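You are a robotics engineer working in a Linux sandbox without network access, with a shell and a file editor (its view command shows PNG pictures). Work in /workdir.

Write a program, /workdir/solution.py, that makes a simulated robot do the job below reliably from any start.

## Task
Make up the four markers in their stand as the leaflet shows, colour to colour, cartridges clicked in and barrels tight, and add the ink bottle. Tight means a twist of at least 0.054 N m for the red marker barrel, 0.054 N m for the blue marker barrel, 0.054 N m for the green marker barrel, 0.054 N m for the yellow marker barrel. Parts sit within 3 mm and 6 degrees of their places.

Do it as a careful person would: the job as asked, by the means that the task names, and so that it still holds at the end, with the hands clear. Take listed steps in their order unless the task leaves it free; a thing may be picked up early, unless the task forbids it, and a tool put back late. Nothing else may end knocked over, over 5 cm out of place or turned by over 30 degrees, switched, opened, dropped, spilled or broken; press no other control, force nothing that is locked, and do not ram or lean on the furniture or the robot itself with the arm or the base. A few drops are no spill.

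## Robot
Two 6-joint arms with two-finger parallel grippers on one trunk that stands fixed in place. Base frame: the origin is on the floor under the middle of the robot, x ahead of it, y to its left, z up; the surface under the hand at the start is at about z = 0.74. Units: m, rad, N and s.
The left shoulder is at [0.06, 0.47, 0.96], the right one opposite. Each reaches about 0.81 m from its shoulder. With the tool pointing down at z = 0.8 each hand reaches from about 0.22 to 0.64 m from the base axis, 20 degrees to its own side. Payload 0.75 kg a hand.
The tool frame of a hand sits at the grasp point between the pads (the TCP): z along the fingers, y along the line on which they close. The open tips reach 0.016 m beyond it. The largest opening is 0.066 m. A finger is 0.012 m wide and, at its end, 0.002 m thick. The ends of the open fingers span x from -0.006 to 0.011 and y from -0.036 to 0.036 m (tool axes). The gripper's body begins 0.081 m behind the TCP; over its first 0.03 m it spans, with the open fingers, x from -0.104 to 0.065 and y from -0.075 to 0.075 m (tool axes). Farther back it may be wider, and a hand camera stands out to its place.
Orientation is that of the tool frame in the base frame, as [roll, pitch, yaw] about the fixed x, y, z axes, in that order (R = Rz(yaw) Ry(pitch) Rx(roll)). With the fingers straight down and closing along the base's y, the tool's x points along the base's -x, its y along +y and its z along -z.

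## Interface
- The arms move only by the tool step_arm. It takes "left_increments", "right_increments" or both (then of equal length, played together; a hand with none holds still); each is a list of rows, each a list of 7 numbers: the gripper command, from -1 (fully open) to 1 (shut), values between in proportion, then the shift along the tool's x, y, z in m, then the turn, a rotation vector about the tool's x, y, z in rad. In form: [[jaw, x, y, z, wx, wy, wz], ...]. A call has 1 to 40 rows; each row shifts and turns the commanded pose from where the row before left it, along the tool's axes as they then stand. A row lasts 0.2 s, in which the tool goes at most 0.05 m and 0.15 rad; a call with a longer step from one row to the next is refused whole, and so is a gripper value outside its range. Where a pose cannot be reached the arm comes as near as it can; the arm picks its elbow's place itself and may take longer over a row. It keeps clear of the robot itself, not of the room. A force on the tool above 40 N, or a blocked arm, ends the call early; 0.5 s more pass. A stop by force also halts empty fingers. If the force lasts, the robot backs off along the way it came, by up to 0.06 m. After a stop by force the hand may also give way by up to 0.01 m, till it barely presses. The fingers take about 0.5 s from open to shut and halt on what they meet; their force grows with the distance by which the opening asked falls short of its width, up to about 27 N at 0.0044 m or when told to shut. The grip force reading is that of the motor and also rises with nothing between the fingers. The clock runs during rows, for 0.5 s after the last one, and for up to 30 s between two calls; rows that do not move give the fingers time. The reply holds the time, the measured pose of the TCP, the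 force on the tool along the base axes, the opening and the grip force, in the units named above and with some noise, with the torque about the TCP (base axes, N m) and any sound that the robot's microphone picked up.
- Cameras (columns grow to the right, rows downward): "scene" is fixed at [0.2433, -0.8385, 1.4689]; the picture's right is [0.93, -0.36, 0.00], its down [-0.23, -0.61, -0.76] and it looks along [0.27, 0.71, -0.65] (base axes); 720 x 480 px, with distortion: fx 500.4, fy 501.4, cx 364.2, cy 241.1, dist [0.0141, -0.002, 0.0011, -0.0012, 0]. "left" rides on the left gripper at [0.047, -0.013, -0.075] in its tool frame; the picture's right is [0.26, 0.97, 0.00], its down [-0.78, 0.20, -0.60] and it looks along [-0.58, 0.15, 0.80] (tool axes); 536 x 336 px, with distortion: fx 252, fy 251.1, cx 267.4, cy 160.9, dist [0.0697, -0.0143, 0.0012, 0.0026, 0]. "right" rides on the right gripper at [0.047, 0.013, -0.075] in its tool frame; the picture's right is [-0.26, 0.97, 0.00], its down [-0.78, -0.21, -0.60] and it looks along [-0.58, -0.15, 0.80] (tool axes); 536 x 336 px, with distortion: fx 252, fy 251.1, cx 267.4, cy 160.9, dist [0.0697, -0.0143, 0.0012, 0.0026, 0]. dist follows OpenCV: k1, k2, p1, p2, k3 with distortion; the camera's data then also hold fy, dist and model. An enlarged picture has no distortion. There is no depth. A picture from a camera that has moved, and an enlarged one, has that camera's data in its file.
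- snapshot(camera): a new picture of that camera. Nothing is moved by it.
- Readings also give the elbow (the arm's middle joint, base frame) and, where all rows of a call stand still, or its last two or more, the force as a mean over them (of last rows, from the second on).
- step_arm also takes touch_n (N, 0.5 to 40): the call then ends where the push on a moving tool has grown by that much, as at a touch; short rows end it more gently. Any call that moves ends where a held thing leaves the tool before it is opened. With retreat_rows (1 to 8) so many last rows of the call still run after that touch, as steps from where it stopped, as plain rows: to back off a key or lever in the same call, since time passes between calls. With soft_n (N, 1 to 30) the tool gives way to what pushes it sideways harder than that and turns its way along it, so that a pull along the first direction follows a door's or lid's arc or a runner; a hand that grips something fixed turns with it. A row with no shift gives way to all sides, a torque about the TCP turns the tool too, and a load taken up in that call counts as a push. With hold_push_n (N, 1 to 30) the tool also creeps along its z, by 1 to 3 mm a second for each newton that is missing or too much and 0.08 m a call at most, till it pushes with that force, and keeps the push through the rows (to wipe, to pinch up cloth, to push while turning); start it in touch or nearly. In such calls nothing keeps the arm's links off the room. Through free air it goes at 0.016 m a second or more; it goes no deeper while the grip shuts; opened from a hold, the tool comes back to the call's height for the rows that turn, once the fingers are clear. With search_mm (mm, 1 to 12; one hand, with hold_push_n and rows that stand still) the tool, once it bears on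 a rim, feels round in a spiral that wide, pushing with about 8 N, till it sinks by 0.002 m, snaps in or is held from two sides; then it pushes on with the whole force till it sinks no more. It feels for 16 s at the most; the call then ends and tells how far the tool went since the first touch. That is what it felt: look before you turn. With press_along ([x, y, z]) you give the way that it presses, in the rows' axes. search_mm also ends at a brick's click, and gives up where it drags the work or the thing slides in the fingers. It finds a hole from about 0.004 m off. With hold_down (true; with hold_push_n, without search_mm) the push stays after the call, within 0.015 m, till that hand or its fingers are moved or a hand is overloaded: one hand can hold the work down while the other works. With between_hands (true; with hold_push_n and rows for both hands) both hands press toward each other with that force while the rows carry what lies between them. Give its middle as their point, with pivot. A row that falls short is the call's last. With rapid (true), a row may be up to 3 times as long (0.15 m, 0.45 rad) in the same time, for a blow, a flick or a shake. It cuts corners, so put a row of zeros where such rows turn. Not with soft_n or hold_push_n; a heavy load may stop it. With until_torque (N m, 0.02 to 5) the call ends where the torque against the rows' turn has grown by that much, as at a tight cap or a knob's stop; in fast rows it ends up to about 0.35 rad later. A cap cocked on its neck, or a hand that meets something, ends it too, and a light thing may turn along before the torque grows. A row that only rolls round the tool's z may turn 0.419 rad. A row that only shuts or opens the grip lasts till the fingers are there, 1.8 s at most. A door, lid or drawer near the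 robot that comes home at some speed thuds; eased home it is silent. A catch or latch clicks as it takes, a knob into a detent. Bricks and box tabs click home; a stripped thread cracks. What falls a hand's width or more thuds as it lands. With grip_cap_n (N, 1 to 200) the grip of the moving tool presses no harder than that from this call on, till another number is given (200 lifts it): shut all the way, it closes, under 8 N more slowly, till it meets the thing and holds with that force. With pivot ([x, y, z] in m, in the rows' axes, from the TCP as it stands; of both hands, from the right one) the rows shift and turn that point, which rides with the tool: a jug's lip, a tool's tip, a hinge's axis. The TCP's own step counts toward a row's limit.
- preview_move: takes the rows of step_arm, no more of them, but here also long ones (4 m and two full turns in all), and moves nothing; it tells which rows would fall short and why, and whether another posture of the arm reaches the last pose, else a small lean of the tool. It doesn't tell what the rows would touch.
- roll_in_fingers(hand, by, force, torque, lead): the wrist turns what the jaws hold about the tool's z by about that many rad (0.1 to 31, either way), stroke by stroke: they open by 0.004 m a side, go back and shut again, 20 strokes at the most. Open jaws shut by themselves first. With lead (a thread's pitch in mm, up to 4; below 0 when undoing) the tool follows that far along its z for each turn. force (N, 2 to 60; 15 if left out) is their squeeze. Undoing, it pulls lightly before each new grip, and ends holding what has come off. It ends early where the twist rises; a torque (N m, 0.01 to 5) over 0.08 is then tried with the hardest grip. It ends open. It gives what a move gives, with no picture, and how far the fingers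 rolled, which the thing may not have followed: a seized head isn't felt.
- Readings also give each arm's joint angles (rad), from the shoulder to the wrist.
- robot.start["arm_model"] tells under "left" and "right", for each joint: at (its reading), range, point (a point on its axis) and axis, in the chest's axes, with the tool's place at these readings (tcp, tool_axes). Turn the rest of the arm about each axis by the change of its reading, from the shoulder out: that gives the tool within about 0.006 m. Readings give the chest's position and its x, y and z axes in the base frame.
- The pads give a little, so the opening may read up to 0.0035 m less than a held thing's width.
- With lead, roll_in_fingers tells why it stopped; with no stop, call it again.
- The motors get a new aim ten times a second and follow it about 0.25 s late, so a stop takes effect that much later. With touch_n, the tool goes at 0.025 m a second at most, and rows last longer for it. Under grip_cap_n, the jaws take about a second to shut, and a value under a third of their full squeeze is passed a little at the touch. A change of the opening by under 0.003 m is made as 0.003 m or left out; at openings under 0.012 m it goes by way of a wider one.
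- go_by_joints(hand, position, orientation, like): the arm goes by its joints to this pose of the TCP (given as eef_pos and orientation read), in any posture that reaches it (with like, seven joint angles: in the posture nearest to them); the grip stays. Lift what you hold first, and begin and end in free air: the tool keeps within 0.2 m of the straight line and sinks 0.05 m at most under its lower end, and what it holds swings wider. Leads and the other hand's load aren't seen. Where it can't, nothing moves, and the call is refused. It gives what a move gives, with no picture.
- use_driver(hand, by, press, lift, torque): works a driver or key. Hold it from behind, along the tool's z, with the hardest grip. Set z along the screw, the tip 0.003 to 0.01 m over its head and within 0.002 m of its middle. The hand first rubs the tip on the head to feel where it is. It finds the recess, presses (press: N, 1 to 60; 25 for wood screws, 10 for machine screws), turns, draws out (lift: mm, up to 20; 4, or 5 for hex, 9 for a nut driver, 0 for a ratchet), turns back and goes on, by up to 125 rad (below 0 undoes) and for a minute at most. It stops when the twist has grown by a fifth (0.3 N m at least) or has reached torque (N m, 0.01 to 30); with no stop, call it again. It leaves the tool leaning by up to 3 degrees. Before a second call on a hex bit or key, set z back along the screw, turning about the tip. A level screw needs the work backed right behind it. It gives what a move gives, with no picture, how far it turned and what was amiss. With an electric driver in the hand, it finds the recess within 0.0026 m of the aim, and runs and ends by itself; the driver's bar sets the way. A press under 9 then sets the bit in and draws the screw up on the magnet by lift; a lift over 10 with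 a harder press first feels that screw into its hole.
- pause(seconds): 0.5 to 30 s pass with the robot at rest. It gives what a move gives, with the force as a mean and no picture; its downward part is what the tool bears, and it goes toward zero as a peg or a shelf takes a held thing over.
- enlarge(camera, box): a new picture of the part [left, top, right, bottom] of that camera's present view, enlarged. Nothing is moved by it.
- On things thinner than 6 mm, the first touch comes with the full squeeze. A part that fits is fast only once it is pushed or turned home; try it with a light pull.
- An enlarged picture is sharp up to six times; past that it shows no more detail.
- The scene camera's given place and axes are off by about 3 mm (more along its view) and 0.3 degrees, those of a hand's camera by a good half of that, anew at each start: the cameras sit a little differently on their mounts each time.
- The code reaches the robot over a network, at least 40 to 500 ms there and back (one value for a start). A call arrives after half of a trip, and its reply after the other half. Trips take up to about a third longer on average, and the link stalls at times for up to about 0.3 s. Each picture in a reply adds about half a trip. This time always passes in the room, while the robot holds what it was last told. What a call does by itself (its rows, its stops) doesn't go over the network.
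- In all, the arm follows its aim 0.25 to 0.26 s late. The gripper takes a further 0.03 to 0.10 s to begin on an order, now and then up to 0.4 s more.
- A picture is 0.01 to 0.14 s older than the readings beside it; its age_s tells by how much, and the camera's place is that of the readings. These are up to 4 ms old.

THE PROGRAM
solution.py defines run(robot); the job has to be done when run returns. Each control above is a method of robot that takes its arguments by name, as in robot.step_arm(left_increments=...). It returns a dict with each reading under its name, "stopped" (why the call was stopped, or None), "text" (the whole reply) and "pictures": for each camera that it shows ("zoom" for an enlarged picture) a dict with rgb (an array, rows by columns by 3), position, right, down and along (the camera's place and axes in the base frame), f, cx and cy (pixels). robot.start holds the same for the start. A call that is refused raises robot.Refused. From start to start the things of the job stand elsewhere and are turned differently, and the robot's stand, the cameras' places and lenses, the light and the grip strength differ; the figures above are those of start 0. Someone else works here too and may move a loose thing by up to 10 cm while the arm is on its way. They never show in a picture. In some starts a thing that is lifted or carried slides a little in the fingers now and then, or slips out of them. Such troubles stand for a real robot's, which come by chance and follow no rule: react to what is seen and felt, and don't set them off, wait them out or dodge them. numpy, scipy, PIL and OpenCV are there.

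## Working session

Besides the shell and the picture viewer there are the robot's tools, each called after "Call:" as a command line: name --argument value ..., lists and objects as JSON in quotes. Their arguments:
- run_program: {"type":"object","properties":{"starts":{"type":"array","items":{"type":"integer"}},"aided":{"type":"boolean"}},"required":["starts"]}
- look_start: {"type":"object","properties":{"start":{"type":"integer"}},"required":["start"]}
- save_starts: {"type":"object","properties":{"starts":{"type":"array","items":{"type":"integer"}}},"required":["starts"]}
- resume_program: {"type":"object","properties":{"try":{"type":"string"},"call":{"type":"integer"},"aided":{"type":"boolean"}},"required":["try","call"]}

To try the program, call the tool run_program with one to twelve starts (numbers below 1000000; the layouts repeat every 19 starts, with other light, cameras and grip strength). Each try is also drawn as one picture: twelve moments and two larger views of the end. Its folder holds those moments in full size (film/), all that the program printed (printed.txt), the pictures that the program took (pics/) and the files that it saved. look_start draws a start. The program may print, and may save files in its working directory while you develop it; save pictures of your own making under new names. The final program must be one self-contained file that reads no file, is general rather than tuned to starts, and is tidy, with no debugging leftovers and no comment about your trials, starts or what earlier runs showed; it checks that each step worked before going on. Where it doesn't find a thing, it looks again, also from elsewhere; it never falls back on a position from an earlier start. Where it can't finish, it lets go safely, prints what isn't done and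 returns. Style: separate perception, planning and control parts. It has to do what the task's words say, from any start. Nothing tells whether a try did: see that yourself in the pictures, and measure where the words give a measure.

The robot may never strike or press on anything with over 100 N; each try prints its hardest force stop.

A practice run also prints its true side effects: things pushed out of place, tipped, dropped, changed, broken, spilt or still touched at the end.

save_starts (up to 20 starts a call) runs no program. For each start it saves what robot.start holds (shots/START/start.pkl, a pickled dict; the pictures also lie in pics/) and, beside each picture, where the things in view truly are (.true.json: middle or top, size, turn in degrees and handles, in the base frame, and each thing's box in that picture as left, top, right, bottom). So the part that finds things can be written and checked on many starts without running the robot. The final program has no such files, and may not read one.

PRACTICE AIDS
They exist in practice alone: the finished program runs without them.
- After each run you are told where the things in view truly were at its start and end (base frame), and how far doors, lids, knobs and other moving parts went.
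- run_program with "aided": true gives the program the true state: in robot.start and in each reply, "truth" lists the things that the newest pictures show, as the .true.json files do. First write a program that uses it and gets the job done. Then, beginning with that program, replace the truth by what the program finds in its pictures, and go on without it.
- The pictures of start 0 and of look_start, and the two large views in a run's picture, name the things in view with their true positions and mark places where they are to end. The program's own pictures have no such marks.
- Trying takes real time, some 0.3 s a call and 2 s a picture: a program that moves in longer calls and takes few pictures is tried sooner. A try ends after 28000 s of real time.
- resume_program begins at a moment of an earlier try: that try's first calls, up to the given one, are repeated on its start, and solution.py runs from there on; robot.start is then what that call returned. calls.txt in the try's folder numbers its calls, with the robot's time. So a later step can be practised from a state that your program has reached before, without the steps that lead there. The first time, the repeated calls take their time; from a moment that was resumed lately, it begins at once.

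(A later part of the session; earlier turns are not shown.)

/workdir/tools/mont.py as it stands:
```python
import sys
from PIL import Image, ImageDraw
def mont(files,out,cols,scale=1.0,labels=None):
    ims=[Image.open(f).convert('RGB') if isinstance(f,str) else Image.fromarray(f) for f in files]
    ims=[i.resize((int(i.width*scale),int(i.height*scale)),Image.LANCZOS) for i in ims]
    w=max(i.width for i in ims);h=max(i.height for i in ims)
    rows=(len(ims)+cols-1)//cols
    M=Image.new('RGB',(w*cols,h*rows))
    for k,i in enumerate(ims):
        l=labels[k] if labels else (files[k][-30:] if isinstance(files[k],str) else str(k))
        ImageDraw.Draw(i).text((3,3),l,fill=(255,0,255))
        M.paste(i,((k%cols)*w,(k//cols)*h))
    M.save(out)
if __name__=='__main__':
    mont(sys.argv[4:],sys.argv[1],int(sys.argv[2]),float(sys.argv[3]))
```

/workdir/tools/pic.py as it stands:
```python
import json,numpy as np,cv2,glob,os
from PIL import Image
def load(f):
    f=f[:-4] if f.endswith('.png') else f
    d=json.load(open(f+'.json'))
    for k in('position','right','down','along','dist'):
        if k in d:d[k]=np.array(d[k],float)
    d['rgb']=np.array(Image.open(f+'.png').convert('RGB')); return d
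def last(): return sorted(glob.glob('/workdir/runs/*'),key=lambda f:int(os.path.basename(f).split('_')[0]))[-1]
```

```bash
cd /workdir && cat src/h_hand.py
```

```text
# ======================================================================
# Control: an arm at work in the scene, looking, taking and putting
# ======================================================================

GENTLE_GRIP, FULL_GRIP = 5, 200
FUMBLES = 3   # setbacks with one grasp, before the part is laid down to be taken anew
SUNK = {NIB: 0.031, CARTRIDGE: 0.010, BARREL: 0.0, BOTTLE: 0.013}   # the height up to which a seated part is hidden
# How far over its seat, beside it and aslant a part may appear: once it is fitted, and when it has only been put in.
FITTED = (0.003, 0.0035, 0.08)
PUT_IN = {NIB: FITTED, CARTRIDGE: (0.004, 0.006, 0.15), BARREL: (0.014, 0.008, 0.2), BOTTLE: FITTED}
PROBES = np.vstack([np.zeros((2, 3)), 0.001 * ring(3), 0.0015 * ring(3, math.pi / 3)])   # where to try for a hole
SCREWING_PAD = np.array([0.0012, 0.0, 0.013])   # nearly on the wrist's axis, yet well within the pads
WRIST_SWEEP = 2.7
TIGHT, TIGHT_ENOUGH = 0.22, 0.17   # N m at the wrist's motor, which also has up to 0.11 N m of friction to overcome


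class Hand:
    """An arm with its camera in the scene. `held` is the part in its fingers, `grasp` that part's pose in the tool."""

    def __init__(self, arm, scene):
        self.arm, self.kin, self.scene = arm, arm.kin, scene
        self.side = float(np.sign(arm.kin.shoulder[1]))
        self.held = self.grasp = self.partner = None
        self.fumbles = 0   # setbacks with the present grasp

    # ---- getting about

    def points(self):
        points = hand_points(self.arm.opening)
        return points if self.held is None else np.vstack([points, apply(self.grasp, self.held.shape.hull())])

    def go(self, goal):
        """Go through free air to a tool pose or to joint angles."""
        q = self.kin.inverse(goal) if goal.ndim == 2 else goal
        others = arm_points(self.partner.kin, self.partner.arm.joints, self.partner.points())
        stations = None if q is None else route(self.kin, self.scene, self.arm.joints, q, self.points(), others)
        if stations is None:
            raise Trouble(f"no free way for the {self.arm.name} arm")
        self.arm.swing(*stations)

    def rest_joints(self):
        return self.kin.inverse(pose(pointing(0.0), [0.3, self.side * 0.55, 1.0]))

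    def parked(self):
        return effort(self.rest_joints(), self.arm.joints) < 0.25

    def park(self):
        if not self.parked():
            self.go(self.rest_joints())

    def withdraw(self, distance):
        self.arm.glide(backed(self.arm.tool, distance), 0.01)

    def retreat(self):
        """Get into free air from wherever the hand is: empty fingers back off if there is room, else it rises."""
        arm = self.arm
        self.still_holds()
        arm.relax()
        if not self.held and arm.jaw == 1 and arm.opening > 0.004:
            self.let_go()
        here, points = arm.tool, self.points()
        needed = min(self.scene.clearance(apply(here, points)), 0.01) - 0.002
        for move, distance in itertools.product([raised] if self.held else [backed, raised], (0.06, 0.04, 0.02)):
            path = [move(here, distance * k / 3) for k in (1, 2, 3)]
            free = move is raised or all(self.scene.clearance(apply(T, points)) > needed for T in path)
            if free and self.kin.inverse(path[-1]) is not None:
                arm.glide(path[-1], 0.008)
                return

    # ---- looking

    def best_lookout(self, poses, points):
        """Of some tool poses, the free one that shows the most of some points; earlier ones win a tie."""
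        hand, scores = self.points(), []
        for rank, T in enumerate(poses):
            free = self.kin.inverse(T, 0.03) is not None and self.scene.clearance(apply(T, hand)) > 0.012
            scores.append(in_sight(self.arm.blank_view(T), points) - 0.01 * rank if free else -math.inf)
        if max(scores) < 0:
            raise Trouble("no free place to look from")
        return poses[int(np.argmax(scores))]

    def look_at(self, target, distance=0.28, unlike=(), slant=0.0):
        """A picture of a place from the handiest viewpoint at about a slant that isn't near any in `unlike`."""
        if not self.held and self.arm.jaw > -1:
            self.arm.grip(FULL_OPENING)
        options = viewpoints(self.kin, self.arm.mount, self.scene, target, [distance, 1.3 * distance], self.points())
        if not options:
            return None
        here = self.arm.joints

        def cost(q):
            eye = (self.kin.forward(q) @ self.arm.mount)[:3, 3]
            likeness_of_views = sum(max(0.0, 1 - norm(eye - view.frame[:3, 3]) / 0.15) for view in unlike)
            off_slant = abs(angle_between(eye - target, EZ) - slant)
            return effort(q, here) + 8 * norm(eye - target) + 3 * likeness_of_views + 3 * off_slant

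        self.go(min(options, key=cost))
        view = self.arm.look()
        return hiding(view, [(self.held.shape, view.tool @ self.grasp)]) if self.held else view

    def sightings(self, count=7):
        """See the stand from very different postures; the same pictures show the camera's seat and its white."""
        arm, views = self.arm, []
        options = viewpoints(self.kin, arm.mount, self.scene, self.scene.stand[:3, 3], (0.23, 0.3, 0.38), self.points())
        for q in varied_tour(options, arm.joints, count) if options else []:
            self.go(q)
            views.append(arm.look())
        if views:
            arm.mount, arm.white = camera_mount(views, arm.given_mount), np.median([view.white for view in views], 0)
        for view in views:
            arm.corrected(view).white = arm.white
            dbg("calib", view, None, None)
        return views, [Sighting(self.kin, view, fit) for view in views for fit in [find_stand(view)] if fit]

    def stand_in(self, view, wider=None):
        """The stand's exact pose in a picture, where it has to be about where it was; the scene learns of it.

        A close look builds on the pose in a `wider` one from nearby, which has to do if little of the stand shows.
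        """
        scene = self.scene
        prior, slack = (scene.stand, 0.006) if wider is None else (wider, 0.003)
        things = [(part.shape, part.T) for part in scene.things() if part.in_stand]
        things += [(self.held.shape, view.tool @ self.grasp)] if self.held else []
        reach = slack * view.focal[0] / norm(view.frame[:3, 3] - prior[:3, 3])
        fit = fit_outline([hiding(view, things)], lambda eye: stand_outline(eye, scene.filled()), prior,
                          [slack, slack, 0.002, 0.008, 0.008, 5 * slack], (2 * reach + 4, reach + 3, 4, 3, 2))
        dbg("stand", view, fit, prior)
        if wider is not None and fit.tried < 40:
            return wider
        if fit.support < 0.55 or fit.count < 15:
            raise Trouble("the stand isn't where it was")
        scene.put_stand(fit.T)
        return fit.T

    def view_stand(self, tool):
        """A picture of the stand from a little above and behind a tool pose, with the hand turned much as it is there."""
        ahead = unit((tool @ self.arm.mount)[:3, 2] * [1, 1, 0])
        poses = [pose(rot(np.cross(EZ, ahead) * dip) @ tool[:3, :3], tool[:3, 3] + EZ * up - ahead * back)
                 for dip in (0.0, 0.3, 0.6) for up in (0.03, 0.05, 0.015) for back in (0.0, 0.04, 0.08, 0.12)]
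        marks = apply(self.scene.stand, [[x, y, 0] for x in np.linspace(-0.12, 0.12, 7) for y in (-0.035, 0.0, 0.035)])
        best = self.best_lookout(poses, marks)
        if in_sight(self.arm.blank_view(best), marks) > 0.15:
            self.go(best)
            view = self.arm.look()
        else:
            view = self.look_at(self.scene.stand[:3, 3], 0.24)
        if view is None:
            raise Trouble("no free place to look from")
        return view

    def still_holds(self):
        """Whether a part is between the fingers; one that has slipped out is to be looked for under them."""
        if self.held and self.arm.opening < 0.004:
            self.held.last_seen, self.held = apply(self.arm.tool, PAD), None
        return self.held is not None

    def holds_poorly(self):
        """Whether the part is only caught by the pads' edge, where it won't stay."""
        return norm(apply(inv(self.grasp), PAD)[:2]) > self.held.shape.radius + 0.0015

    def check_held(self, nudged=False):
        """See how the held part sits in the fingers."""
        part, arm = self.held, self.arm
        if not self.still_holds():
            raise Trouble(f"the {part.name} isn't in the fingers")
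        view = arm.look(apply(arm.tool @ self.grasp, part.shape.hull(0.01)), 4.0)
        fit = find_held(view, part.shape, part.colour, self.grasp, nudged)
        dbg("held", view, fit, view.tool @ self.grasp, part)
        grasp = inv(view.tool) @ fit.T
        if fit.support > 0.55:
            self.grasp = grasp
        elif fit.support < 0.25 or norm(grasp[:3, 3] - self.grasp[:3, 3]) > 0.003:
            raise Trouble(f"the {part.name} isn't held as it should be")

    def inspect(self, part, tool):
        """Look closely at a loose part and its neighbours, with the hand turned as it will take it.

        Returns whether the part is about as it was thought to be.
        """
        arm, scene = self.arm, self.scene
        around = apply(part.T, part.shape.hull(0.008))
        offsets = [(x, 0.0, -back) for back in (0.06, 0.09, 0.13) for x in (0.02, 0.0, 0.04)]
        self.go(self.best_lookout([tool @ shift(*offset) for offset in offsets], around))
        view = arm.look(apply(part.T, part.shape.hull(0.03)), 3.0)
        fits = [refit_part(view, part.shape, part.colour, part.T, (0.005, 0.003, 0.08), 0.005)]
        if fits[0].support < 0.85:
            fits += find_parts(view, part.shape, part.colour, scene.floor, lambda point: norm(point - part.middle) < 0.1)
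        fit = max(fits, key=lambda fit: fit.support * fit.count ** 0.25)
        dbg("inspect", view, fit, part.T, part)
        if fit.support < 0.6:
            part.lose()
            raise Trouble(f"the {part.name} isn't where it was")
        as_thought = all(norm(apply(fit.T, end) - apply(part.T, end)) < 0.018 for end in (0 * EZ, part.shape.length * EZ))
        scene.rest(part, fit.T, close=as_thought)
        for other in scene.things():
            if other is not part and not other.in_stand and norm(other.middle - part.middle) < 0.08:
                fit = fit_part([view], other.shape, other.colour, other.T, (0.004, 0.001, 0.02), 0.005)
                if fit.support > 0.6 and fit.count > 20:
                    scene.rest(other, fit.T)
        scene.add_collars(find_collars(view, scene.on_board))
        return as_thought

    # ---- taking and letting go

    def take(self, part, pick):
        """Close in along the fingers, pinch the part and lift it."""
        arm, tool = self.arm, pick.tool
        arm.grip(pick.opening)
        self.go(backed(tool, 0.04))
        arm.glide(backed(tool, 0.02), 0.01)
        arm.settle(backed(tool, 0.02), PAD)
        sheathed = part.shape is CARTRIDGE and part.upright
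        if sheathed:   # come to it from below, so that no joint has to reverse while it is drawn out of its collar
            arm.glide(raised(tool, -0.005), 0.006)
            arm.glide(tool, 0.006)
            arm.settle(tool, PAD, 0.001, 0.004, 0.04, free=False)
        else:
            arm.glide(raised(tool, 0.007), 0.006)
            arm.lower(tool, PAD)
        gap = arm.gap_to(tool, PAD)[:3]
        dbg("take", arm, tool)
        leeway = 0.004 + 0.001 * min(part.setbacks, 2)   # the floor may stop them a little early, the part only much earlier
        if norm(gap[:2]) > leeway or abs(gap[2]) > max(leeway + 0.002 * sheathed, 0.8 * part.shape.radius):
            raise Trouble(f"the fingers didn't get to the {part.name}")
        if not sheathed and gap[2] < -0.002:
            arm.relax()
        arm.grip(0.0, 2, grip_cap_n=GENTLE_GRIP if pick.leave is not None else FULL_GRIP)
        dbg("shut", arm, tool)
        self.held, self.grasp, self.fumbles = part, inv(arm.tool) @ part.T, 0
        if part.upright and part.shape in (CARTRIDGE, BARREL) and self.scene.on_board(part.middle):
            self.scene.add_collars([pose(p=part.T[:3, 3])])   # its collar or peg stays behind
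        part.lose()
        up = raised(arm.tool, GRIPS[part.shape][3])
        arm.glide(up, 0.006)
        dbg("lifted", arm, up)

    def receive(self):
        """Take over the part that the other hand holds."""
        giver, arm, part = self.partner, self.arm, self.partner.held
        for _ in range(3):   # the part may shift in the fingers on the way
            given = giver.grasp
            way = best_handover(giver.kin, self.kin, self.scene, part, given)
            if way is None:
                giver.fumbles = FUMBLES
                raise Trouble(f"the {part.name} can't be handed over as it is held")
            giver.go(way[1])
            giver.check_held()
            change = untwist(inv(given) @ giver.grasp)
            if norm(change[:3]) < 0.003 and norm(change[3:]) < 0.14:
                break
        T, grasp = giver.arm.tool @ giver.grasp, way[2]
        arm.grip(2 * part.shape.radius + MEETING_SLACK)
        self.go(backed(T @ inv(grasp), 0.08))
        for back in (0.04, 0.022):
            arm.glide(backed(T @ inv(grasp), back), 0.01)
            view = arm.look(apply(T, part.shape.hull(0.008)), 4.0)
            view.hidden = np.maximum(view.hidden, finger_mask(view, giver.arm.tool, giver.arm.opening))
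            fit = find_offered(view, part.shape, part.colour, T)
            dbg("meet", view, fit, T, part)
            if fit.support > 0.5:
                T = fit.T
        tool = T @ inv(grasp)
        arm.settle(backed(tool, 0.02), PAD, vertical=0.0015)
        arm.glide(tool, 0.006)
        if norm(arm.settle(tool, PAD, 0.001, 0.001, 0.04, free=False)) < 0.004:
            arm.grip(0.0, 2, grip_cap_n=FULL_GRIP)
        dbg("received", arm, tool)
        if not 0.004 < arm.opening < 2 * part.shape.radius + 0.004:
            raise Trouble(f"the {arm.name} hand didn't get hold of the {part.name}")
        self.held, self.grasp, self.fumbles = part, inv(arm.tool) @ T, 0
        giver.let_go()
        giver.withdraw(0.07)
        self.check_held()

    def put_down(self, T):
        """Leave the held part on the table or a board."""
        part, arm, tool = self.held, self.arm, raised(T, 0.0007) @ inv(self.grasp)
        self.go(raised(tool, 0.03))
        arm.glide(raised(tool, 0.008), 0.006)
        arm.lower(tool, PAD, 0.002, 0.009)
        left = arm.tool @ self.grasp
        self.let_go()
        self.scene.rest(part, left)
        self.withdraw(0.03)

    def let_go(self, slack=0.01):
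        self.arm.grip(self.arm.opening + slack, 3)
        self.held = None

    # ---- sliding the stand

    def shove(self, stroke):
        arm, (start, touch, end) = self.arm, stroke.tools(stroke.R)
        arm.grip(0.0, grip_cap_n=GENTLE_GRIP)
        self.go(raised(start, 0.05))
        over = raised(start, STAND_TOP + 0.008 - stroke.start[2])
        arm.glide(over, 0.008)
        arm.settle(over, FINGERTIP, 0.0015, turn=0.04)
        arm.glide(start, 0.005)
        dbg("down", arm, start)
        arm.drag(end, FINGERTIP, 4.0 if stroke.in_hole else 0.0)
        self.scene.put_stand(stroke.stand)
        free = pose(p=start[:3, 3] - touch[:3, 3]) @ arm.tool
        arm.glide(free, 0.008)
        arm.glide(raised(free, 0.06), 0.01)

    # ---- putting a part into the stand

    def approach_seat(self):
        """Bring the held part to over its seat. Returns the stand's pose, and the seated part's in the stand's frame."""
        part, scene = self.held, self.scene
        seating = best_seating(self.kin, scene, part, self.grasp)
        if seating is None:
            raise Trouble(f"the {part.name} can't be put in as it is held")
        place = inv(scene.stand) @ seating[1] @ self.grasp
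        stand = self.stand_in(self.view_stand(raised(seating[1], HOVER[part.shape])))
        self.go(raised(stand @ place, HOVER[part.shape] + RUN_UP) @ inv(self.grasp))
        return stand, place

    def align(self, stand, place, nudged):
        """See the held part, start downward and see the stand. Returns the tool's pose with the part seated."""
        self.check_held(nudged)
        height = (self.arm.tool @ self.grasp)[2, 3] - (stand @ place)[2, 3]
        self.arm.glide(raised(stand @ place, height - RUN_UP) @ inv(self.grasp), 0.005)
        return self.stand_in(self.arm.look(), stand) @ place @ inv(self.grasp)

    def foot(self):
        """The point of the tool at which the held part meets the rim of its seat."""
        return apply(self.grasp, EZ * (NIB_POINT if self.held.shape is NIB else 0.0))

    def probe(self, seated):
        """Steer the held part down toward a pose. Returns whether it got past the rim that it has to clear."""
        arm, shape, foot = self.arm, self.held.shape, self.foot()
        if -arm.gap_to(seated, foot)[2] > RIM[shape] + 0.02:
            arm.glide(raised(seated, RIM[shape] + 0.013), 0.005)
        past = arm.lower(raised(seated, PAST_RIM[shape]), foot, RIM[shape] - PAST_RIM[shape] - 0.002, 0.012)
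        dbg("probe", arm, seated, foot)
        return "snap" in arm.link.heard or (past and norm(arm.gap_to(seated, foot)[:2]) < 0.006)

    def misjudged(self, seated):
        """How far off the seat was taken to be: a rim that is met early lies nearer along the camera's line of sight."""
        early = -self.arm.gap_to(seated, self.foot())[2] - RIM[self.held.shape]
        sight = self.arm.tool[:3, :3] @ (self.arm.mount[:3, 3] - self.foot())
        return sight / sight[2] * (early + 0.001) if 0.0005 < early < 0.005 else np.zeros(3)

    def insert(self):
        """Put the held part into its seat, feeling for the way in, and let go of it."""
        part, arm, (stand, place), felt = self.held, self.arm, self.approach_seat(), np.zeros(3)
        arm.link.heard = ""
        for attempt, aside in enumerate(PROBES):
            seated = pose(p=felt) @ self.align(stand, place, attempt > 0)
            if self.probe(pose(p=aside) @ seated) and self.still_holds():
                break
            if self.still_holds() and not felt.any():
                felt = self.misjudged(seated)
            arm.glide(raised(seated, 0.018 - arm.gap_to(seated, PAD)[2]), 0.005)
            if not self.still_holds():
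                raise Trouble(f"the {part.name} isn't in the fingers")
            if self.holds_poorly():
                self.fumbles = FUMBLES
                raise Trouble(f"the {part.name} is working its way out of the fingers")
        else:
            part.misses.append(seated[:3, :3])
            raise Trouble(f"the {part.name} didn't go in")
        if part.shape is BARREL:   # on to the nib's neck, from where turning takes it on; lifting would raise the nib too
            arm.glide(raised(seated, 0.022), 0.005)
            arm.lower(raised(seated, 0.005), self.foot(), 0.002, 0.009)
            dbg("neck", arm, seated, self.foot())
        part.clicked = "snap" in arm.link.heard
        arm.relax()
        self.let_go()
        self.scene.put_in(part)
        self.withdraw(0.05)

    def fit_seated(self, part, stand):
        """A part's pose at its seat, by an enlarged picture from where the hand is and sees the stand at a pose."""
        scene, shape, seat = self.scene, part.shape, self.scene.seat(part)
        view = self.arm.look(apply(seat, shape.hull(0.03)), 3.0)
        view.frame = scene.stand @ inv(stand) @ view.frame
        eye = view.frame[:3, 3]
        view = hiding(view, [(other.shape, other.T) for other in scene.things() if other.colour != part.colour
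                             and other.in_stand and norm(other.T[:2, 3] - eye[:2]) < norm(seat[:2, 3] - eye[:2])])
        guesses = [raised(turned(seat, roll), up) for up in (0.0, 0.005, 0.011)
                   for roll in np.radians([0, 30] if shape is NIB else [0])]
        guesses += [seat @ pose(rot(0.16 * way), EZ * 0.003) for way in ring(4) if shape is BOTTLE]
        rim = seat[2, 3] + SUNK[shape]
        fits = [fit_part([view], shape, part.colour, T, (0.0015, 0.003, 0.1), 0.004, (rim - T[2, 3], 1.0))
                for T in guesses]
        fit = max(fits, key=lambda fit: fit.support - 0.1 * fit.rms)
        dbg("seat", view, fit, seat, part)
        return fit

    def check_seat(self, part, leeway, at_hand=True):
        """See, from more places if need be, that a part is in its seat. If it isn't, the scene learns so."""
        scene, views, sightings = self.scene, [], []
        for attempt in range(3 if at_hand else 4):
            if at_hand and attempt == 0:
                view = self.view_stand(raised(self.arm.tool, -0.02))
            else:
                view = self.look_at(apply(scene.stand, [scene.socket(part) / 2, 0.0, 0.03]), 0.24, views, 0.9)
            if view is None:
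                break
            views.append(view)
            fit = self.fit_seated(part, self.stand_in(view))
            if fit.support > 0.45 and fit.count >= 15:
                sightings.append((fit.support * fit.count, fit.T, scene.misplacement(part, fit.T)))
                if fit.count >= 45 and np.all(sightings[-1][2] < leeway):
                    return
        if not sightings:
            part.lose()
            raise Trouble(f"the {part.name} doesn't show in its seat")
        _, seen, misplacement = best_of(sightings)
        if np.any(misplacement > leeway):
            part.done = False
            if np.any(misplacement > PUT_IN[part.shape]):
                part.T, part.in_stand = seen, False
            raise Trouble(f"the {part.name} isn't down in its seat")

    # ---- fastening a part that is in its seat

    def come_down_on(self, part, height, pad, wrist=None):
        """Bring the open fingers round the top of a seated part, along its axis. Returns the tool's pose there."""
        arm, scene, here = self.arm, self.scene, self.arm.joints
        options = picks(self.kin, scene, part, 0, height)
        if not options:
            raise Trouble(f"the {part.name} is out of reach")
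        pick = max(options, key=lambda pick: pick.merit - effort(self.kin.inverse(pick.tool), here))
        spin = 0.0 if wrist is None else wrist - self.kin.sense * self.kin.inverse(pick.tool)[5]
        place = inv(scene.stand) @ turned(pick.tool @ pose(p=PAD), spin) @ pose(p=-pad)
        arm.grip(pick.width + 0.012)
        tool = self.stand_in(self.view_stand(raised(scene.stand @ place, 0.02))) @ place
        self.go(backed(tool, 0.04))
        arm.glide(backed(tool, 0.022), 0.008)
        arm.settle(backed(tool, 0.022), pad)
        arm.glide(tool, 0.006)
        arm.settle(tool, pad, free=False)
        dbg("above", arm, tool)
        return tool

    def close_on(self, part):
        self.arm.grip(0.0, 2, grip_cap_n=FULL_GRIP)
        if abs(self.arm.opening - 2 * part.shape.radius + 0.0012) > 0.003:
            part.lose()
            raise Trouble(f"the fingers didn't close on the {part.name}")

    def click_in(self, part):
        """Press a cartridge into its nib, harder and harder, until it is heard to snap."""
        arm = self.arm
        tool = self.come_down_on(part, 0.054, PAD)
        self.close_on(part)
        arm.link.heard = ""
        for force in (6, 10, 14, 18, 22, 26):
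            arm.push(-EZ * force, PAD, 3, 2)
            dbg(f"push {force}", arm, tool)
            if "snap" in arm.link.heard or arm.tool[2, 3] < tool[2, 3] - 0.012:
                break
        part.clicked = "snap" in arm.link.heard
        arm.relax()
        self.let_go()
        self.withdraw(0.05)
        if not part.clicked:
            raise Trouble(f"the {part.name} didn't click")

    def tightened(self):
        """Twist on in small steps; whether what the fingers hold stands up to the full twist, or to all they can give."""
        felt = [0.0]
        for _ in range(14):
            self.arm.roll(0.012, 0.1, 3)
            felt.append(self.arm.twist_felt())
            dbg("twist", round(felt[-1], 3))
            if np.mean(felt[-2:]) > TIGHT:
                return True
        return np.mean(felt[-6:]) > TIGHT_ENOUGH

    def screw_on(self, part):
        """Turn a barrel stroke by stroke until it is tight."""
        arm, sense, tight = self.arm, self.kin.sense, False
        tool = self.come_down_on(part, 0.068, SCREWING_PAD, -WRIST_SWEEP)
        for _ in range(8):
            self.close_on(part)
            arm.push(-EZ * 2.0, SCREWING_PAD)
            while not tight and sense * arm.joints[5] < WRIST_SWEEP - 0.2:
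                ran = arm.roll(WRIST_SWEEP - sense * arm.joints[5], 0.1, until_torque=0.12)
                dbg("rolled", arm, tool);dbg("twist", round(arm.twist_felt(), 3))
                tight = (not ran or arm.twist_felt() > 0.1) and self.tightened()
                if arm.opening < 0.012:
                    raise Trouble(f"the {part.name} slipped from the fingers")
            arm.relax()
            self.let_go()
            if tight:
                break
            arm.roll(-WRIST_SWEEP - sense * arm.joints[5], 0.14)
            arm.settle(tool, SCREWING_PAD, 0.001, turn=0.05, free=False)
        dbg("screwed", _, tight)
        self.withdraw(0.05)
        if not tight:
            raise Trouble(f"the {part.name} didn't get tight")
```

```bash
cd /workdir && cat tools/dev.py && cat exp/base3.py && cat exp/g1.py && cat exp/g4.py && ls runs | tail -30
```

```text
import sys,pickle,glob,os
sys.path.insert(0,'/workdir/tools')
from pic import load,last,Image
from mont import mont
from truth import truth
import numpy as np
np.set_printoptions(precision=4,suppress=True,linewidth=200)
for _f in sorted(glob.glob('/workdir/src/[a-z]_*.py')): exec(compile(open(_f).read(),_f,'exec'))
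def rpose(r,h): return pose(Rotation.from_euler('xyz',r[h+'_orientation']).as_matrix(),r[h+'_eef_pos'])
def rq(r,h): return np.array(r[h+'_joint angles'])[[0,1,3,4,5,6]]
def draw(view,shape,T,reach=3,scale=1):
    im=cv2.resize(view.rgb.astype(np.uint8),None,fx=scale,fy=scale,interpolation=cv2.INTER_CUBIC)
    m=measure_outline(view,shape,T,reach)
    if m is None: return im
    for p,n,o,q in zip(m['pixels'],m['normals'],m['offsets'],m['quality']):
        c=(0,255,0) if q>.2 and abs(o)<1 else (255,255,0) if q>.2 else (255,0,255)
        x=(p+.5)*scale-.5; cv2.circle(im,(int(round(x[0]*8)),int(round(x[1]*8))),6,c,-1,shift=3)
    return im
def groups(view,shape,T,reach=3,acc=None):
    m=measure_outline(view,shape,T,reach)
    mm=1000*np.linalg.norm(apply(inv(view.frame)@T,m['points']),axis=1)/view.focal[0]
    out={}
    for t in sorted(set(m['tags'])):
        k=(m['tags']==t)&(m['quality']>.2)
        if k.sum()>1:
            out[t]=round(float(np.median(m['offsets'][k]*mm[k])),2)
            if acc is not None: acc.setdefault(t,[]).append(out[t])
    return out
def getview(f):
    tag,d,x=pickle.load(open(f,'rb'));v=View.__new__(View);v.__dict__.update(d);v.rgb=v.rgb.astype(np.float32)
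    if v.hidden is not None: v.hidden=v.hidden.astype(np.float32)
    v.maps={};v.tag=tag;v.x=x;v.file=f;return v
def views(pat='',run=None):
    run=last() if run is None else (run if '/' in str(run) else glob.glob(f'/workdir/runs/{run}*')[0])
    return [getview(f) for f in sorted(glob.glob(f'{run}/view_*{pat}*.pkl'))]
def u8(v): return v.rgb.astype(np.uint8)
def rectify(v,o,u,w,ur,wr,k,grid=10,gamma=1):
    U,W=np.meshgrid(np.arange(ur[0],ur[1],1/k),np.arange(wr[1],wr[0],-1/k))
    P=np.asarray(o)+U[...,None]*np.asarray(u)/1000+W[...,None]*np.asarray(w)/1000
    im=(255*(v.sample(v.pixels(P))/255)**gamma).astype(np.uint8).copy();g=im.copy()
    for a in range(int(np.ceil(ur[0]/grid))*grid,ur[1],grid):
        x=int((a-ur[0])*k);cv2.line(g,(x,0),(x,9999),(255,0,255),1);cv2.putText(im,str(a),(x+1,10),0,.33,(255,0,255))
    for a in range(int(np.ceil(wr[0]/grid))*grid,wr[1],grid):
        y=int((wr[1]-a)*k);cv2.line(g,(0,y),(9999,y),(255,0,255),1);cv2.putText(im,str(a),(0,y-1),0,.33,(255,0,255))
    return cv2.addWeighted(im,.72,g,.28,0)
def mm(T): return (untwist(T)*[1000,1000,1000,57.3,57.3,57.3]).round(1)
exec(open('/workdir/exp/base3.py').read())
class _R: start=None
def state(run,tag): return restore(_R,glob.glob(f"/workdir/runs/{run}*/state_{tag}.pkl")[0])

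import pickle,time,traceback
np.set_printoptions(precision=4,suppress=True,linewidth=220)
_Link=Link
class Link(_Link):
    def __init__(s,robot): super().__init__(robot);s.truth={};s.n=0;s.nv=0;s.note(robot.start);K_[0]=s
    def note(s,r):
        for t in (r.get('truth') or []): s.truth[t['name']]=t
    def call(s,n,**k):
        s.n+=1;r=super().call(n,**k);s.note(r)
        for key in r:
            if not (key in USUAL or key.split('_',1)[-1] in USUAL or 'allow a turn' in key or 'it has an f' in key or 'it sank' in str(r[key])): log('   !',s.n,key,str(r[key])[:300])
        for line in r.get('text','').splitlines():
            if not line.startswith(('left_','right_','chest','left joints','right joints','picture','time_s','truth')) and line.split(':')[0] not in r and line.strip(): log('   ?',s.n,line[:300])
        return r
USUAL={'eef_pos','orientation','force','ft_torque','gripper_width','gripper_force','joint angles','elbow','time_s','stopped','text','pictures','truth','chest position','chest axes','mean force','taken','stops so far'}
K_=[None];QUIET={'lower'};LOG=[None]
def log(*a):
    if LOG[0] is None: LOG[0]=open('log.txt','w')
    print(*a,file=LOG[0],flush=True)
def mm(T): return (untwist(T)*[1000,1000,1000,57.3,57.3,57.3]).round(1)
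def keep(k,tag,v,**x):
    w=copy.copy(v);w.rgb=w.rgb.astype(np.uint8);w.maps={};w.hidden=None if w.hidden is None else w.hidden.astype(np.uint8)
    k.nv+=1;pickle.dump((tag,w.__dict__,x),open(f'view_{k.nv:03d}_{tag}.pkl','wb'))
def tru(k,n): t=k.truth.get(n);return t and (t['centre'],t['yaw'],t['tilt'])
def true_pose(t,K):
    c=np.array(t['centre'])
    if t['tilt']>45:
        z=-flat(np.radians(t['yaw']+90));x=np.cross(EZ,z);return pose(np.column_stack([x,np.cross(z,x),z]),c-z*K.length/2)
    return pose(rot(EZ*np.radians(t['yaw'])),c-EZ*K.length/2)
def rel(k,p):
    if p.name not in k.truth or 'marker stand' not in k.truth: return ''
    t=k.truth[p.name];s=k.truth['marker stand'];S=pose(rot(EZ*np.radians(s['yaw'])),np.array(s['centre'])+[0,0,.02])
    return ((apply(inv(S),t['centre'])-[SOCKET_X.get(p.colour,RECESS_X),0,p.shape.length/2+SEAT_HEIGHT[p.shape]])*1000).round(1).tolist(),round(wrap(t['yaw']-s['yaw'],60),1),t['tilt']
def said(text): return ' | '.join(l for l in text.splitlines() if not l.startswith(('left_','right_','chest','left joints','right joints','picture','time_s','truth')))[:500]
def save(job,tag):
    k=job.link;r,s=k.robot,k.state;k.robot=k.state=None
    ids={id(x):n for n,x in dict(NIB=NIB,CARTRIDGE=CARTRIDGE,BARREL=BARREL,BOTTLE=BOTTLE,COLLAR=COLLAR).items()}
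    class P(pickle.Pickler):
        def persistent_id(s,o):
            if isinstance(o,type) and o.__name__ in globals() and globals()[o.__name__] is o: return o.__name__
            return ids.get(id(o))
    P(open(f'state_{tag}.pkl','wb')).dump(job);k.robot,k.state=r,s;log('SAVED',tag,'call',k.n,k.state['time_s'])
def restore(robot,f):
    class U(pickle.Unpickler):
        def persistent_load(s,n): return globals()[n]
    job=U(open(f,'rb')).load();k=K_[0]=job.link;k.robot=robot;k.state=robot.start
    for p in job.scene.parts.values(): p.__dict__.setdefault('misses',[])
    job.scene.__dict__.setdefault('trail',[])
    for h in job.hands: h.arm.aim_known=False;h.__dict__.setdefault('fumbles',0);h.arm.__dict__.setdefault('extra_lag',np.zeros((2,6)))
    return job
JOB=[None]
def dbg(tag,a,b=None,c=None,part=None):
    k=K_[0];head=f'{k.n} {tag}'
    if tag in QUIET: return
    if tag=='follow':
        pickle.dump((k.n,a.name,a.joints,a.aim,a.sense,b,a.aim_known,a.kin.shoulder_load(a.joints),a.lead(a.joints,a.sense)),open('follow.pkl','ab'))
    elif isinstance(a,Arm):
        T=a.tool;log(' ',head,a.name[0],'' if b is None else (-a.gap_to(b,np.zeros(3) if c is None else c)[:3]*1000).round(1).tolist(),'lag',((a.aim-a.joints-a.friction(a.joints)[0])*1000).round().astype(int).tolist(),'w',a.opening)
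    elif isinstance(a,View):
        keep(k,tag,a,T=b and b.T,kind=part and part.shape.kind,colour=part and part.colour,prior=c)
        if c is not None: log(' ',head,f'v{k.nv}',b and (mm(inv(c)@b.T).tolist(),round(b.support,2),b.count),(rel(k,part) if tag=='seat' else tru(k,part.name) or '') if part else (tru(k,'marker stand') or '', b and place_of(b.T)) if tag=='locate' else '')
    elif tag=='stock':
        t=k.truth.get(a.name);log(' ',head,a.name,round(b,2),a.middle.round(3),'up' if a.upright else 'lying',t and ((a.middle-t['centre'])*1000).round())
    elif tag=='pick': log(head,a.name,'L' if b.kin.shoulder[1]>0 else 'R','merit',round(b.merit,2),'tilt',round(math.degrees(angle_between(b.tool[:3,2],-EZ))),'open',round(b.opening*1000),'RESTAGE' if b.leave is not None else '',k.state['time_s'])
    elif tag=='stroke':
        p=apply(inv(JOB[0].scene.stand),a.start);log(head,'L' if a.kin.shoulder[1]>0 else 'R',(('recess' if p[0]>0 else 'red') if a.in_hole else f'side {p.round(2)}'),(a.stations[1]-a.stations[0]).round(3),'lean',round(math.degrees(angle_between(a.R[:,2],-EZ))),'to',place_of(a.stand))
    elif tag=='done': log(head,a.name,rel(k,a),k.state['time_s'],'cpu',round(time.process_time()));save(JOB[0],a.name.replace(' ','_'))
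    elif tag=='stage': pass
    elif tag=='trouble': log('TROUBLE',head,repr(a),[f'{f.name}' for f in traceback.extract_tb(a.__traceback__)][1:]);print('   at call',k.n)
    else: log(' ',head,a,b if b is not None else '')
def run(robot):
    job=JOB[0]=Job(robot)
    if any(job.attempt(job.prepare) for _ in range(3)):
        save(job,'survey');job.assemble()
    job.finish()
    print('cpu',round(time.process_time()))
def run(robot):
    QUIET.clear()
    job=JOB[0]=restore(robot,'/workdir/runs/048_start30/state_red_marker_barrel.pkl');sc=job.scene
    job.return_stand()
    for _ in range(2):
        if job.due(BOTTLE): job.attempt(job.advance,job.due(BOTTLE))
051_start51
051_start52
051_start53
051_start54
051_start55
051_start56
051_start57
051_start59
051_start62
051_start64
051_start67
051_start68
052_start58
052_start60
052_start61
052_start63
052_start65
052_start66
052_start69
052_start70
052_start72
052_start73
052_start86
052_start87
053_start63
053_start66
053_start86
053_start87
054_start86
055_start86
```

```bash
cd /workdir && cat src/g_control.py
```

```text
# ======================================================================
# Control: one arm, with its joints' friction and zero errors made up for
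# ======================================================================

STIFFNESS = np.array([43.0, 265.0, 227.0, 10.0, 37.0, 10.0])   # N m per rad
JOINT_STEP = np.array([0.07, 0.07, 0.09, 0.14, 0.14, 0.14])    # rad per row in free air
STEERING = np.array([0.0002] * 3 + [0.006] * 3)   # how exactly small shifts (m) and turns (rad) are to be made,
READINESS = np.array([0.02, 0.008, 0.008, 0.03, 0.03, 0.03])   # and how readily each joint is moved for them
STILL = [0.0] * 6


class Link:
    """The robot's controls, with the newest readings and the sounds heard kept at hand."""

    def __init__(self, robot):
        self.robot, self.state, self.heard, self.arms = robot, robot.start, "", []

    def call(self, control, **arguments):
        try:
            reply = getattr(self.robot, control)(**arguments)
        except self.robot.Refused as refusal:
            raise Trouble(f"{control} was refused ({refusal})") from refusal
        if "time_s" in reply:
            self.state = reply
        self.heard += str(reply.get("heard") or "")
        return reply


class Arm:
    """Moves one hand. All poses are true ones: the readings, corrected by the arm's calibration."""

    def __init__(self, link, name, kinematics):
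        self.link, self.name, self.kin = link, name, kinematics
        self.lens = View(link.state["pictures"][name])
        self.given_mount = inv(self.read_pose()) @ self.lens.frame
        self.mount = self.given_mount
        self.white = None
        self.jaw = -1.0
        self.sense, self.free_excess = np.ones(6), np.zeros(6)
        self.extra_lag = np.zeros((2, 6))   # beyond the usual friction, as learnt: moving backward, moving forward
        self.lose_aim()
        link.arms.append(self)

    # ---- readings

    def reading(self, key):
        return self.link.state[f"{self.name}_{key}"]

    def read_pose(self):
        return pose(Rotation.from_euler("xyz", self.reading("orientation")).as_matrix(), self.reading("eef_pos"))

    def read_joints(self, read=None):
        """The coarse joint readings, sharpened by the finer reading of the tool's pose."""
        q = np.array(self.reading("joint angles"), float)[[0, 1, 3, 4, 5, 6]]
        model, read = self.kin.nominal(q), self.read_pose() if read is None else read
        scale = np.array([1e4] * 3 + [2e3] * 3)
        gap = np.concatenate([read[:3, 3] - model[:3, 3], rotvec(read[:3, :3] @ model[:3, :3].T)]) * scale
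        J = self.kin.jacobian(q, true=False) * scale[:, None]
        return q + np.linalg.solve(J.T @ J + np.eye(6) * 1e6, J.T @ gap)

    @property
    def joints(self):
        return self.read_joints()

    @property
    def tool(self):
        return self.kin.forward(self.joints)

    @property
    def opening(self):
        return float(self.reading("gripper_width"))

    def blank_view(self, tool):
        """What the camera would take in with the tool at a pose."""
        view = copy.copy(self.lens)
        view.frame = tool @ self.mount
        view.hidden = finger_mask(view, tool, self.opening)
        return view

    def look(self, at=None, zoom=1.0):
        """A picture of the hand's camera, enlarged about the points `at` if they are given."""
        if at is None:
            picture = self.link.call("snapshot", camera=self.name)["pictures"][self.name]
        else:
            whole = self.blank_view(self.tool)
            pixels = whole.pixels(np.reshape(at, (-1, 3)))
            size = whole.size / np.clip(min(zoom, *(whole.size / (np.ptp(pixels, axis=0) + 1e-6))), 1.0, 6.0)
            corner = np.clip((pixels.min(0) + pixels.max(0) - size) / 2, 0, whole.size - size)
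            box = [int(value) for value in (*corner, *(corner + size))]
            picture = self.link.call("enlarge", camera=self.name, box=box)["pictures"]["zoom"]
        view = View(picture)
        view.joints = self.read_joints(view.frame @ inv(self.given_mount))
        self.corrected(view)
        view.hidden = finger_mask(view, view.tool, self.opening)
        view.white = white_of(view) if self.white is None else self.white
        return view

    def corrected(self, view):
        """Place a picture's camera by the arm's present calibration."""
        view.tool = self.kin.forward(view.joints)
        view.frame = view.tool @ self.mount
        return view

    # ---- joint motion

    def friction(self, q):
        """Middle and half width of the band by which each joint's aim leads its reading."""
        load, (backward, forward) = self.kin.shoulder_load(q), self.extra_lag
        middle = np.array([0, -1 - 2.7 * load, -7.5, 0, 0, 0]) / 1000 + (forward + backward) / 2
        half = np.array([2.0, 10 + 1.4 * abs(load), 7.5, 3.2, 4.0, 3.0]) / 1000 + (forward - backward) / 2
        return middle, np.maximum(half, 0.001)

    def learn_friction(self, moved):
        """Correct the friction of the joints that have just moved freely by the lag that they show."""
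        q = self.joints
        miss = self.aim - q - self.lead(q, self.sense)
        if self.aim_known and q[2] - self.kin.crank > 0.7 and np.abs(miss).max() < 0.025:
            self.extra_lag[(self.sense > 0).astype(int), np.arange(6)] += 0.2 * np.clip(miss, -0.008, 0.008) * moved

    def lead(self, q, sense):
        middle, half = self.friction(q)
        return middle + half * sense

    def excess(self):
        """By how much each joint lags behind its aim beyond what its friction explains."""
        middle, half = self.friction(self.joints)
        lag = self.aim - self.joints - middle
        return lag - np.clip(lag, -half, half)

    def astray(self):
        """Whether a hand in free air is so far from its aim that the robot must have another one."""
        miss = self.kin.jacobian(self.joints) @ self.excess()
        return norm(miss[:3]) > 0.012 or norm(miss[3:]) > 0.05

    def strained(self):
        """Whether the joints lag more than they last did in free air, as when the hand bears on something."""
        return bool(np.any(np.abs(self.excess() - self.free_excess) > [0.015, 0.009, 0.009, 0.025, 0.02, 0.03]))

    def send(self, aims, rest=1, **options):
        """Play joint aims as rows, then rest. Returns whether the rows ran to their end."""
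        rows, last, planned = [], self.kin.nominal(self.aim), self.aim
        for aim in aims:
            step = untwist(inv(last) @ self.kin.nominal(aim))
            change = np.abs(aim - planned)
            parts = int(max(norm(step[:3]) / 0.046, norm(step[3:]) / 0.142, change.max() / 0.142)) + 1
            for k in range(1, parts + 1):
                following = self.kin.nominal(planned + (aim - planned) * k / parts)
                rows.append(untwist(inv(last) @ following).tolist())
                last = following
            planned = aim
        rows = [[self.jaw] + row for row in rows + [STILL] * rest]
        for first in range(0, len(rows), 40):
            reply = self.link.call("step_arm", **{f"{self.name}_increments": rows[first:first + 40]}, **options)
            if reply["stopped"] or "out of reach" in reply["text"]:
                for arm in self.link.arms:
                    arm.lose_aim()
                return False
        self.aim = planned
        return True

    def lose_aim(self):
        """After a stop the commanded pose is only known to lie near the measured one."""
        self.aim, self.aim_known = self.read_joints(), False

    def reset_aim(self):
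        """In free air, set the commanded pose to a known one where the hand stands."""
        self.sense = np.zeros(6)
        aim = self.read_joints() + self.lead(self.joints, self.sense)
        T = self.kin.nominal(aim)
        self.link.call("go_by_joints", hand=self.name, position=T[:3, 3].tolist(), like=np.insert(aim, 2, 0).tolist(),
                       orientation=Rotation.from_matrix(T[:3, :3]).as_euler("xyz").tolist())
        self.aim, self.aim_known = aim, True

    def follow(self, path, rest=1, **options):
        """Run through joint angles, each joint's aim leading by its friction."""
        start, sense = self.joints, self.sense
        offset = self.aim - self.read_joints() - self.lead(start, sense)
        aims, anchor, run = [], start, np.zeros(6)
        for q in path:
            step = np.where(np.abs(q - anchor) > 0.0005, q - anchor, 0.0)
            run = np.where(step * sense < 0, 0.0, run) + np.abs(step)
            sense, anchor = np.where(step, np.sign(step), sense), anchor + step
            if self.aim_known:
                offset = offset * np.where((sense != self.sense) | (np.abs(q - start) > 0.03), 0.0, 1.0)
            aims.append(q + self.lead(q, sense) + offset)
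        self.sense = sense
        ran = self.send(aims, rest, **options)
        dbg("follow", self, run)
        self.learn_friction(run > 0.02)
        return ran

    def swing(self, *stations):
        """Go through free air by straight lines in the joints' angles."""
        if not self.aim_known or self.astray():
            self.reset_aim()
        path = [self.joints]
        for q in stations:
            here, count = path[-1], int(np.abs((q - path[-1]) / JOINT_STEP).max()) + 1
            path += [here + (q - here) * k / count for k in range(1, count + 1)]
        if not self.follow(path[1:]):
            raise Trouble(f"the {self.name} arm was stopped on its way")
        if self.astray():
            dbg("astray", self)
            self.reset_aim()
            self.follow([stations[-1]])

    def glide(self, goal, step=0.02, **options):
        """Move the tool along a straight line."""
        return self.follow(self.kin.line(self.tool, goal, step), **options)

    def gap_to(self, goal, point):
        """The shift of a point of the tool and the turn that would bring the tool to a pose."""
        T = self.tool
        return np.concatenate([apply(goal, point) - apply(T, point), rotvec(goal[:3, :3] @ T[:3, :3].T)])

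    def nudge(self, gap, point, tolerance):
        """Close a small gap with the joints that serve best. Returns the motion that this should give."""
        q = self.joints
        J = self.kin.jacobian(q, point)
        step = best_nudge(J / tolerance[:, None], gap / tolerance, self.sense, self.friction(q)[1])
        sense = np.where(step, np.sign(step), self.sense)
        self.send([self.aim + step + 0.8 * (self.lead(q, sense) - self.lead(q, self.sense))])
        self.sense = sense
        return J @ step

    def settle(self, goal, point, sideways=0.0008, vertical=0.003, turn=0.02, tries=3, free=True):
        """Nudge a point of the tool until it is within some tolerances of its goal. Returns the shift that is left.

        Unless the hand is known to be `free`, it gives up on feeling something in its way.
        """
        for attempt in range(tries + 1):
            gap = self.gap_to(goal, point)
            there = norm(gap[:2]) < sideways and abs(gap[2]) < vertical and norm(gap[3:]) < turn
            if free:
                self.free_excess = self.excess()
            if there or attempt == tries or self.strained():
                return gap[:3]
            self.nudge(gap, point, np.array([sideways, sideways, vertical, turn, turn, turn]))

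    def lower(self, goal, point, steer_above=0.0, firmness=0.006):
        """Let a point of the tool down in small steps, till it is at its goal or `firmness` short of its aim.

        Below a height over the goal it isn't steered any more, so that a hole can guide it. Returns whether it arrived.
        """
        owed, gap = 0.0, self.gap_to(goal, point)
        play = np.eye(6)[1] * max(0.0, (self.joints + self.lead(self.joints, 1.0) - self.aim)[1] - 0.004)
        for _ in range(30):
            height = -gap[2]
            if height < 0.0008 or owed > firmness:
                break
            motion = gap * [0.6, 0.6, 0.0, 0.3, 0.3, 0.3] * (height > steer_above)
            motion[2] = -min(0.0012 if norm(motion[:2]) > 0.0007 and owed < 0.004 else 0.0025, height + 0.0005)
            J = self.kin.jacobian(self.joints, point) / STEERING[:, None]
            step, play = np.linalg.solve(J.T @ J + np.diag(READINESS ** -2), J.T @ (motion / STEERING)) + play, 0.0
            self.sense = np.where(np.abs(step) > 0.0005, np.sign(step), self.sense)
            self.send([self.aim + step])
            gap = self.gap_to(goal, point)
            owed = max(0.0, owed - motion[2] - height - gap[2])
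            dbg("lower", self, goal, point)
        return -gap[2] < 0.0008

    def push(self, force, point, steps=4, rest=1):
        """Bear on what the tool touches at a point with a force, by aiming each joint beyond where it stands."""
        q = self.joints
        torque = self.kin.jacobian(q, point)[:3].T @ force
        self.sense = np.where(np.abs(torque) > 0.002 * STIFFNESS, np.sign(torque), 0.0)
        goal = q + self.lead(q, self.sense) + torque / STIFFNESS
        return self.send([self.aim + (goal - self.aim) * (k + 1) / steps for k in range(steps)], rest)

    def drag(self, goal, point, press):
        """Take a point of the tool along a straight line against a drag, learning on the way what force that takes."""
        force, last, path = -EZ * press, self.joints, self.kin.line(self.tool, goal, 0.01)
        for q in path + path[-1:]:
            self.sense = np.where(np.abs(q - last) > 0.0005, np.sign(q - last), self.sense)
            J = self.kin.jacobian(q, point)[:3]
            aim, last = q + self.lead(q, self.sense) + J.T @ force / STIFFNESS, q
            if not self.send([(self.aim + aim) / 2, aim], 0) or norm(force) > 22:
                break
            gap = apply(self.kin.forward(q), point) - apply(self.tool, point)
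            force[:2] += np.clip(0.6 * np.linalg.solve((J / STIFFNESS @ J.T)[:2, :2], gap[:2]), -4, 4)
        dbg("drag", self, goal);dbg("force", force)
        self.relax()
        self.aim_known = False

    def roll(self, angle, step, rest=1, **options):
        """Turn the last joint alone, clockwise as seen along the fingers. Returns whether it went all the way."""
        aim, count = self.aim + np.eye(6)[5] * self.kin.sense * angle, int(abs(angle) / step) + 1
        self.sense[5] = np.sign(self.kin.sense * angle)
        return self.send([self.aim + (aim - self.aim) * (k + 1) / count for k in range(count)], rest, **options)

    def twist_felt(self):
        """The torque that the last joint's motor gives, clockwise as seen along the fingers."""
        return -float(np.array(self.reading("ft_torque")) @ self.read_pose()[:3, 2])

    def relax(self, steps=3):
        """Take the strain out of the joints, leaving the hand where it is."""
        return self.push(np.zeros(3), PAD, steps)

    def grip(self, opening, rest=1, **options):
        self.jaw = float(np.clip(1 - 2 * opening / FULL_OPENING, -1, 1))
        return self.send([], rest, **options)


def best_nudge(J, gap, sense, band):
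    """The joint steps that close a gap best, given that each joint moved, and more so one reversed, lands unsurely."""
    best, lowest = np.zeros(6), math.inf
    for used in itertools.product((False, True), repeat=6):
        used = np.array(used)
        if used.any():
            step = np.zeros(6)
            step[used] = np.linalg.solve(J[:, used].T @ J[:, used] + np.eye(used.sum()) * 400, J[:, used].T @ gap)
            unsure = used * (0.0015 + 0.2 * band * (step * sense < 0))
            cost = np.sum((J @ step - gap) ** 2) + np.sum((J * unsure) ** 2)
            if cost < lowest:
                best, lowest = step, cost
    return best
```

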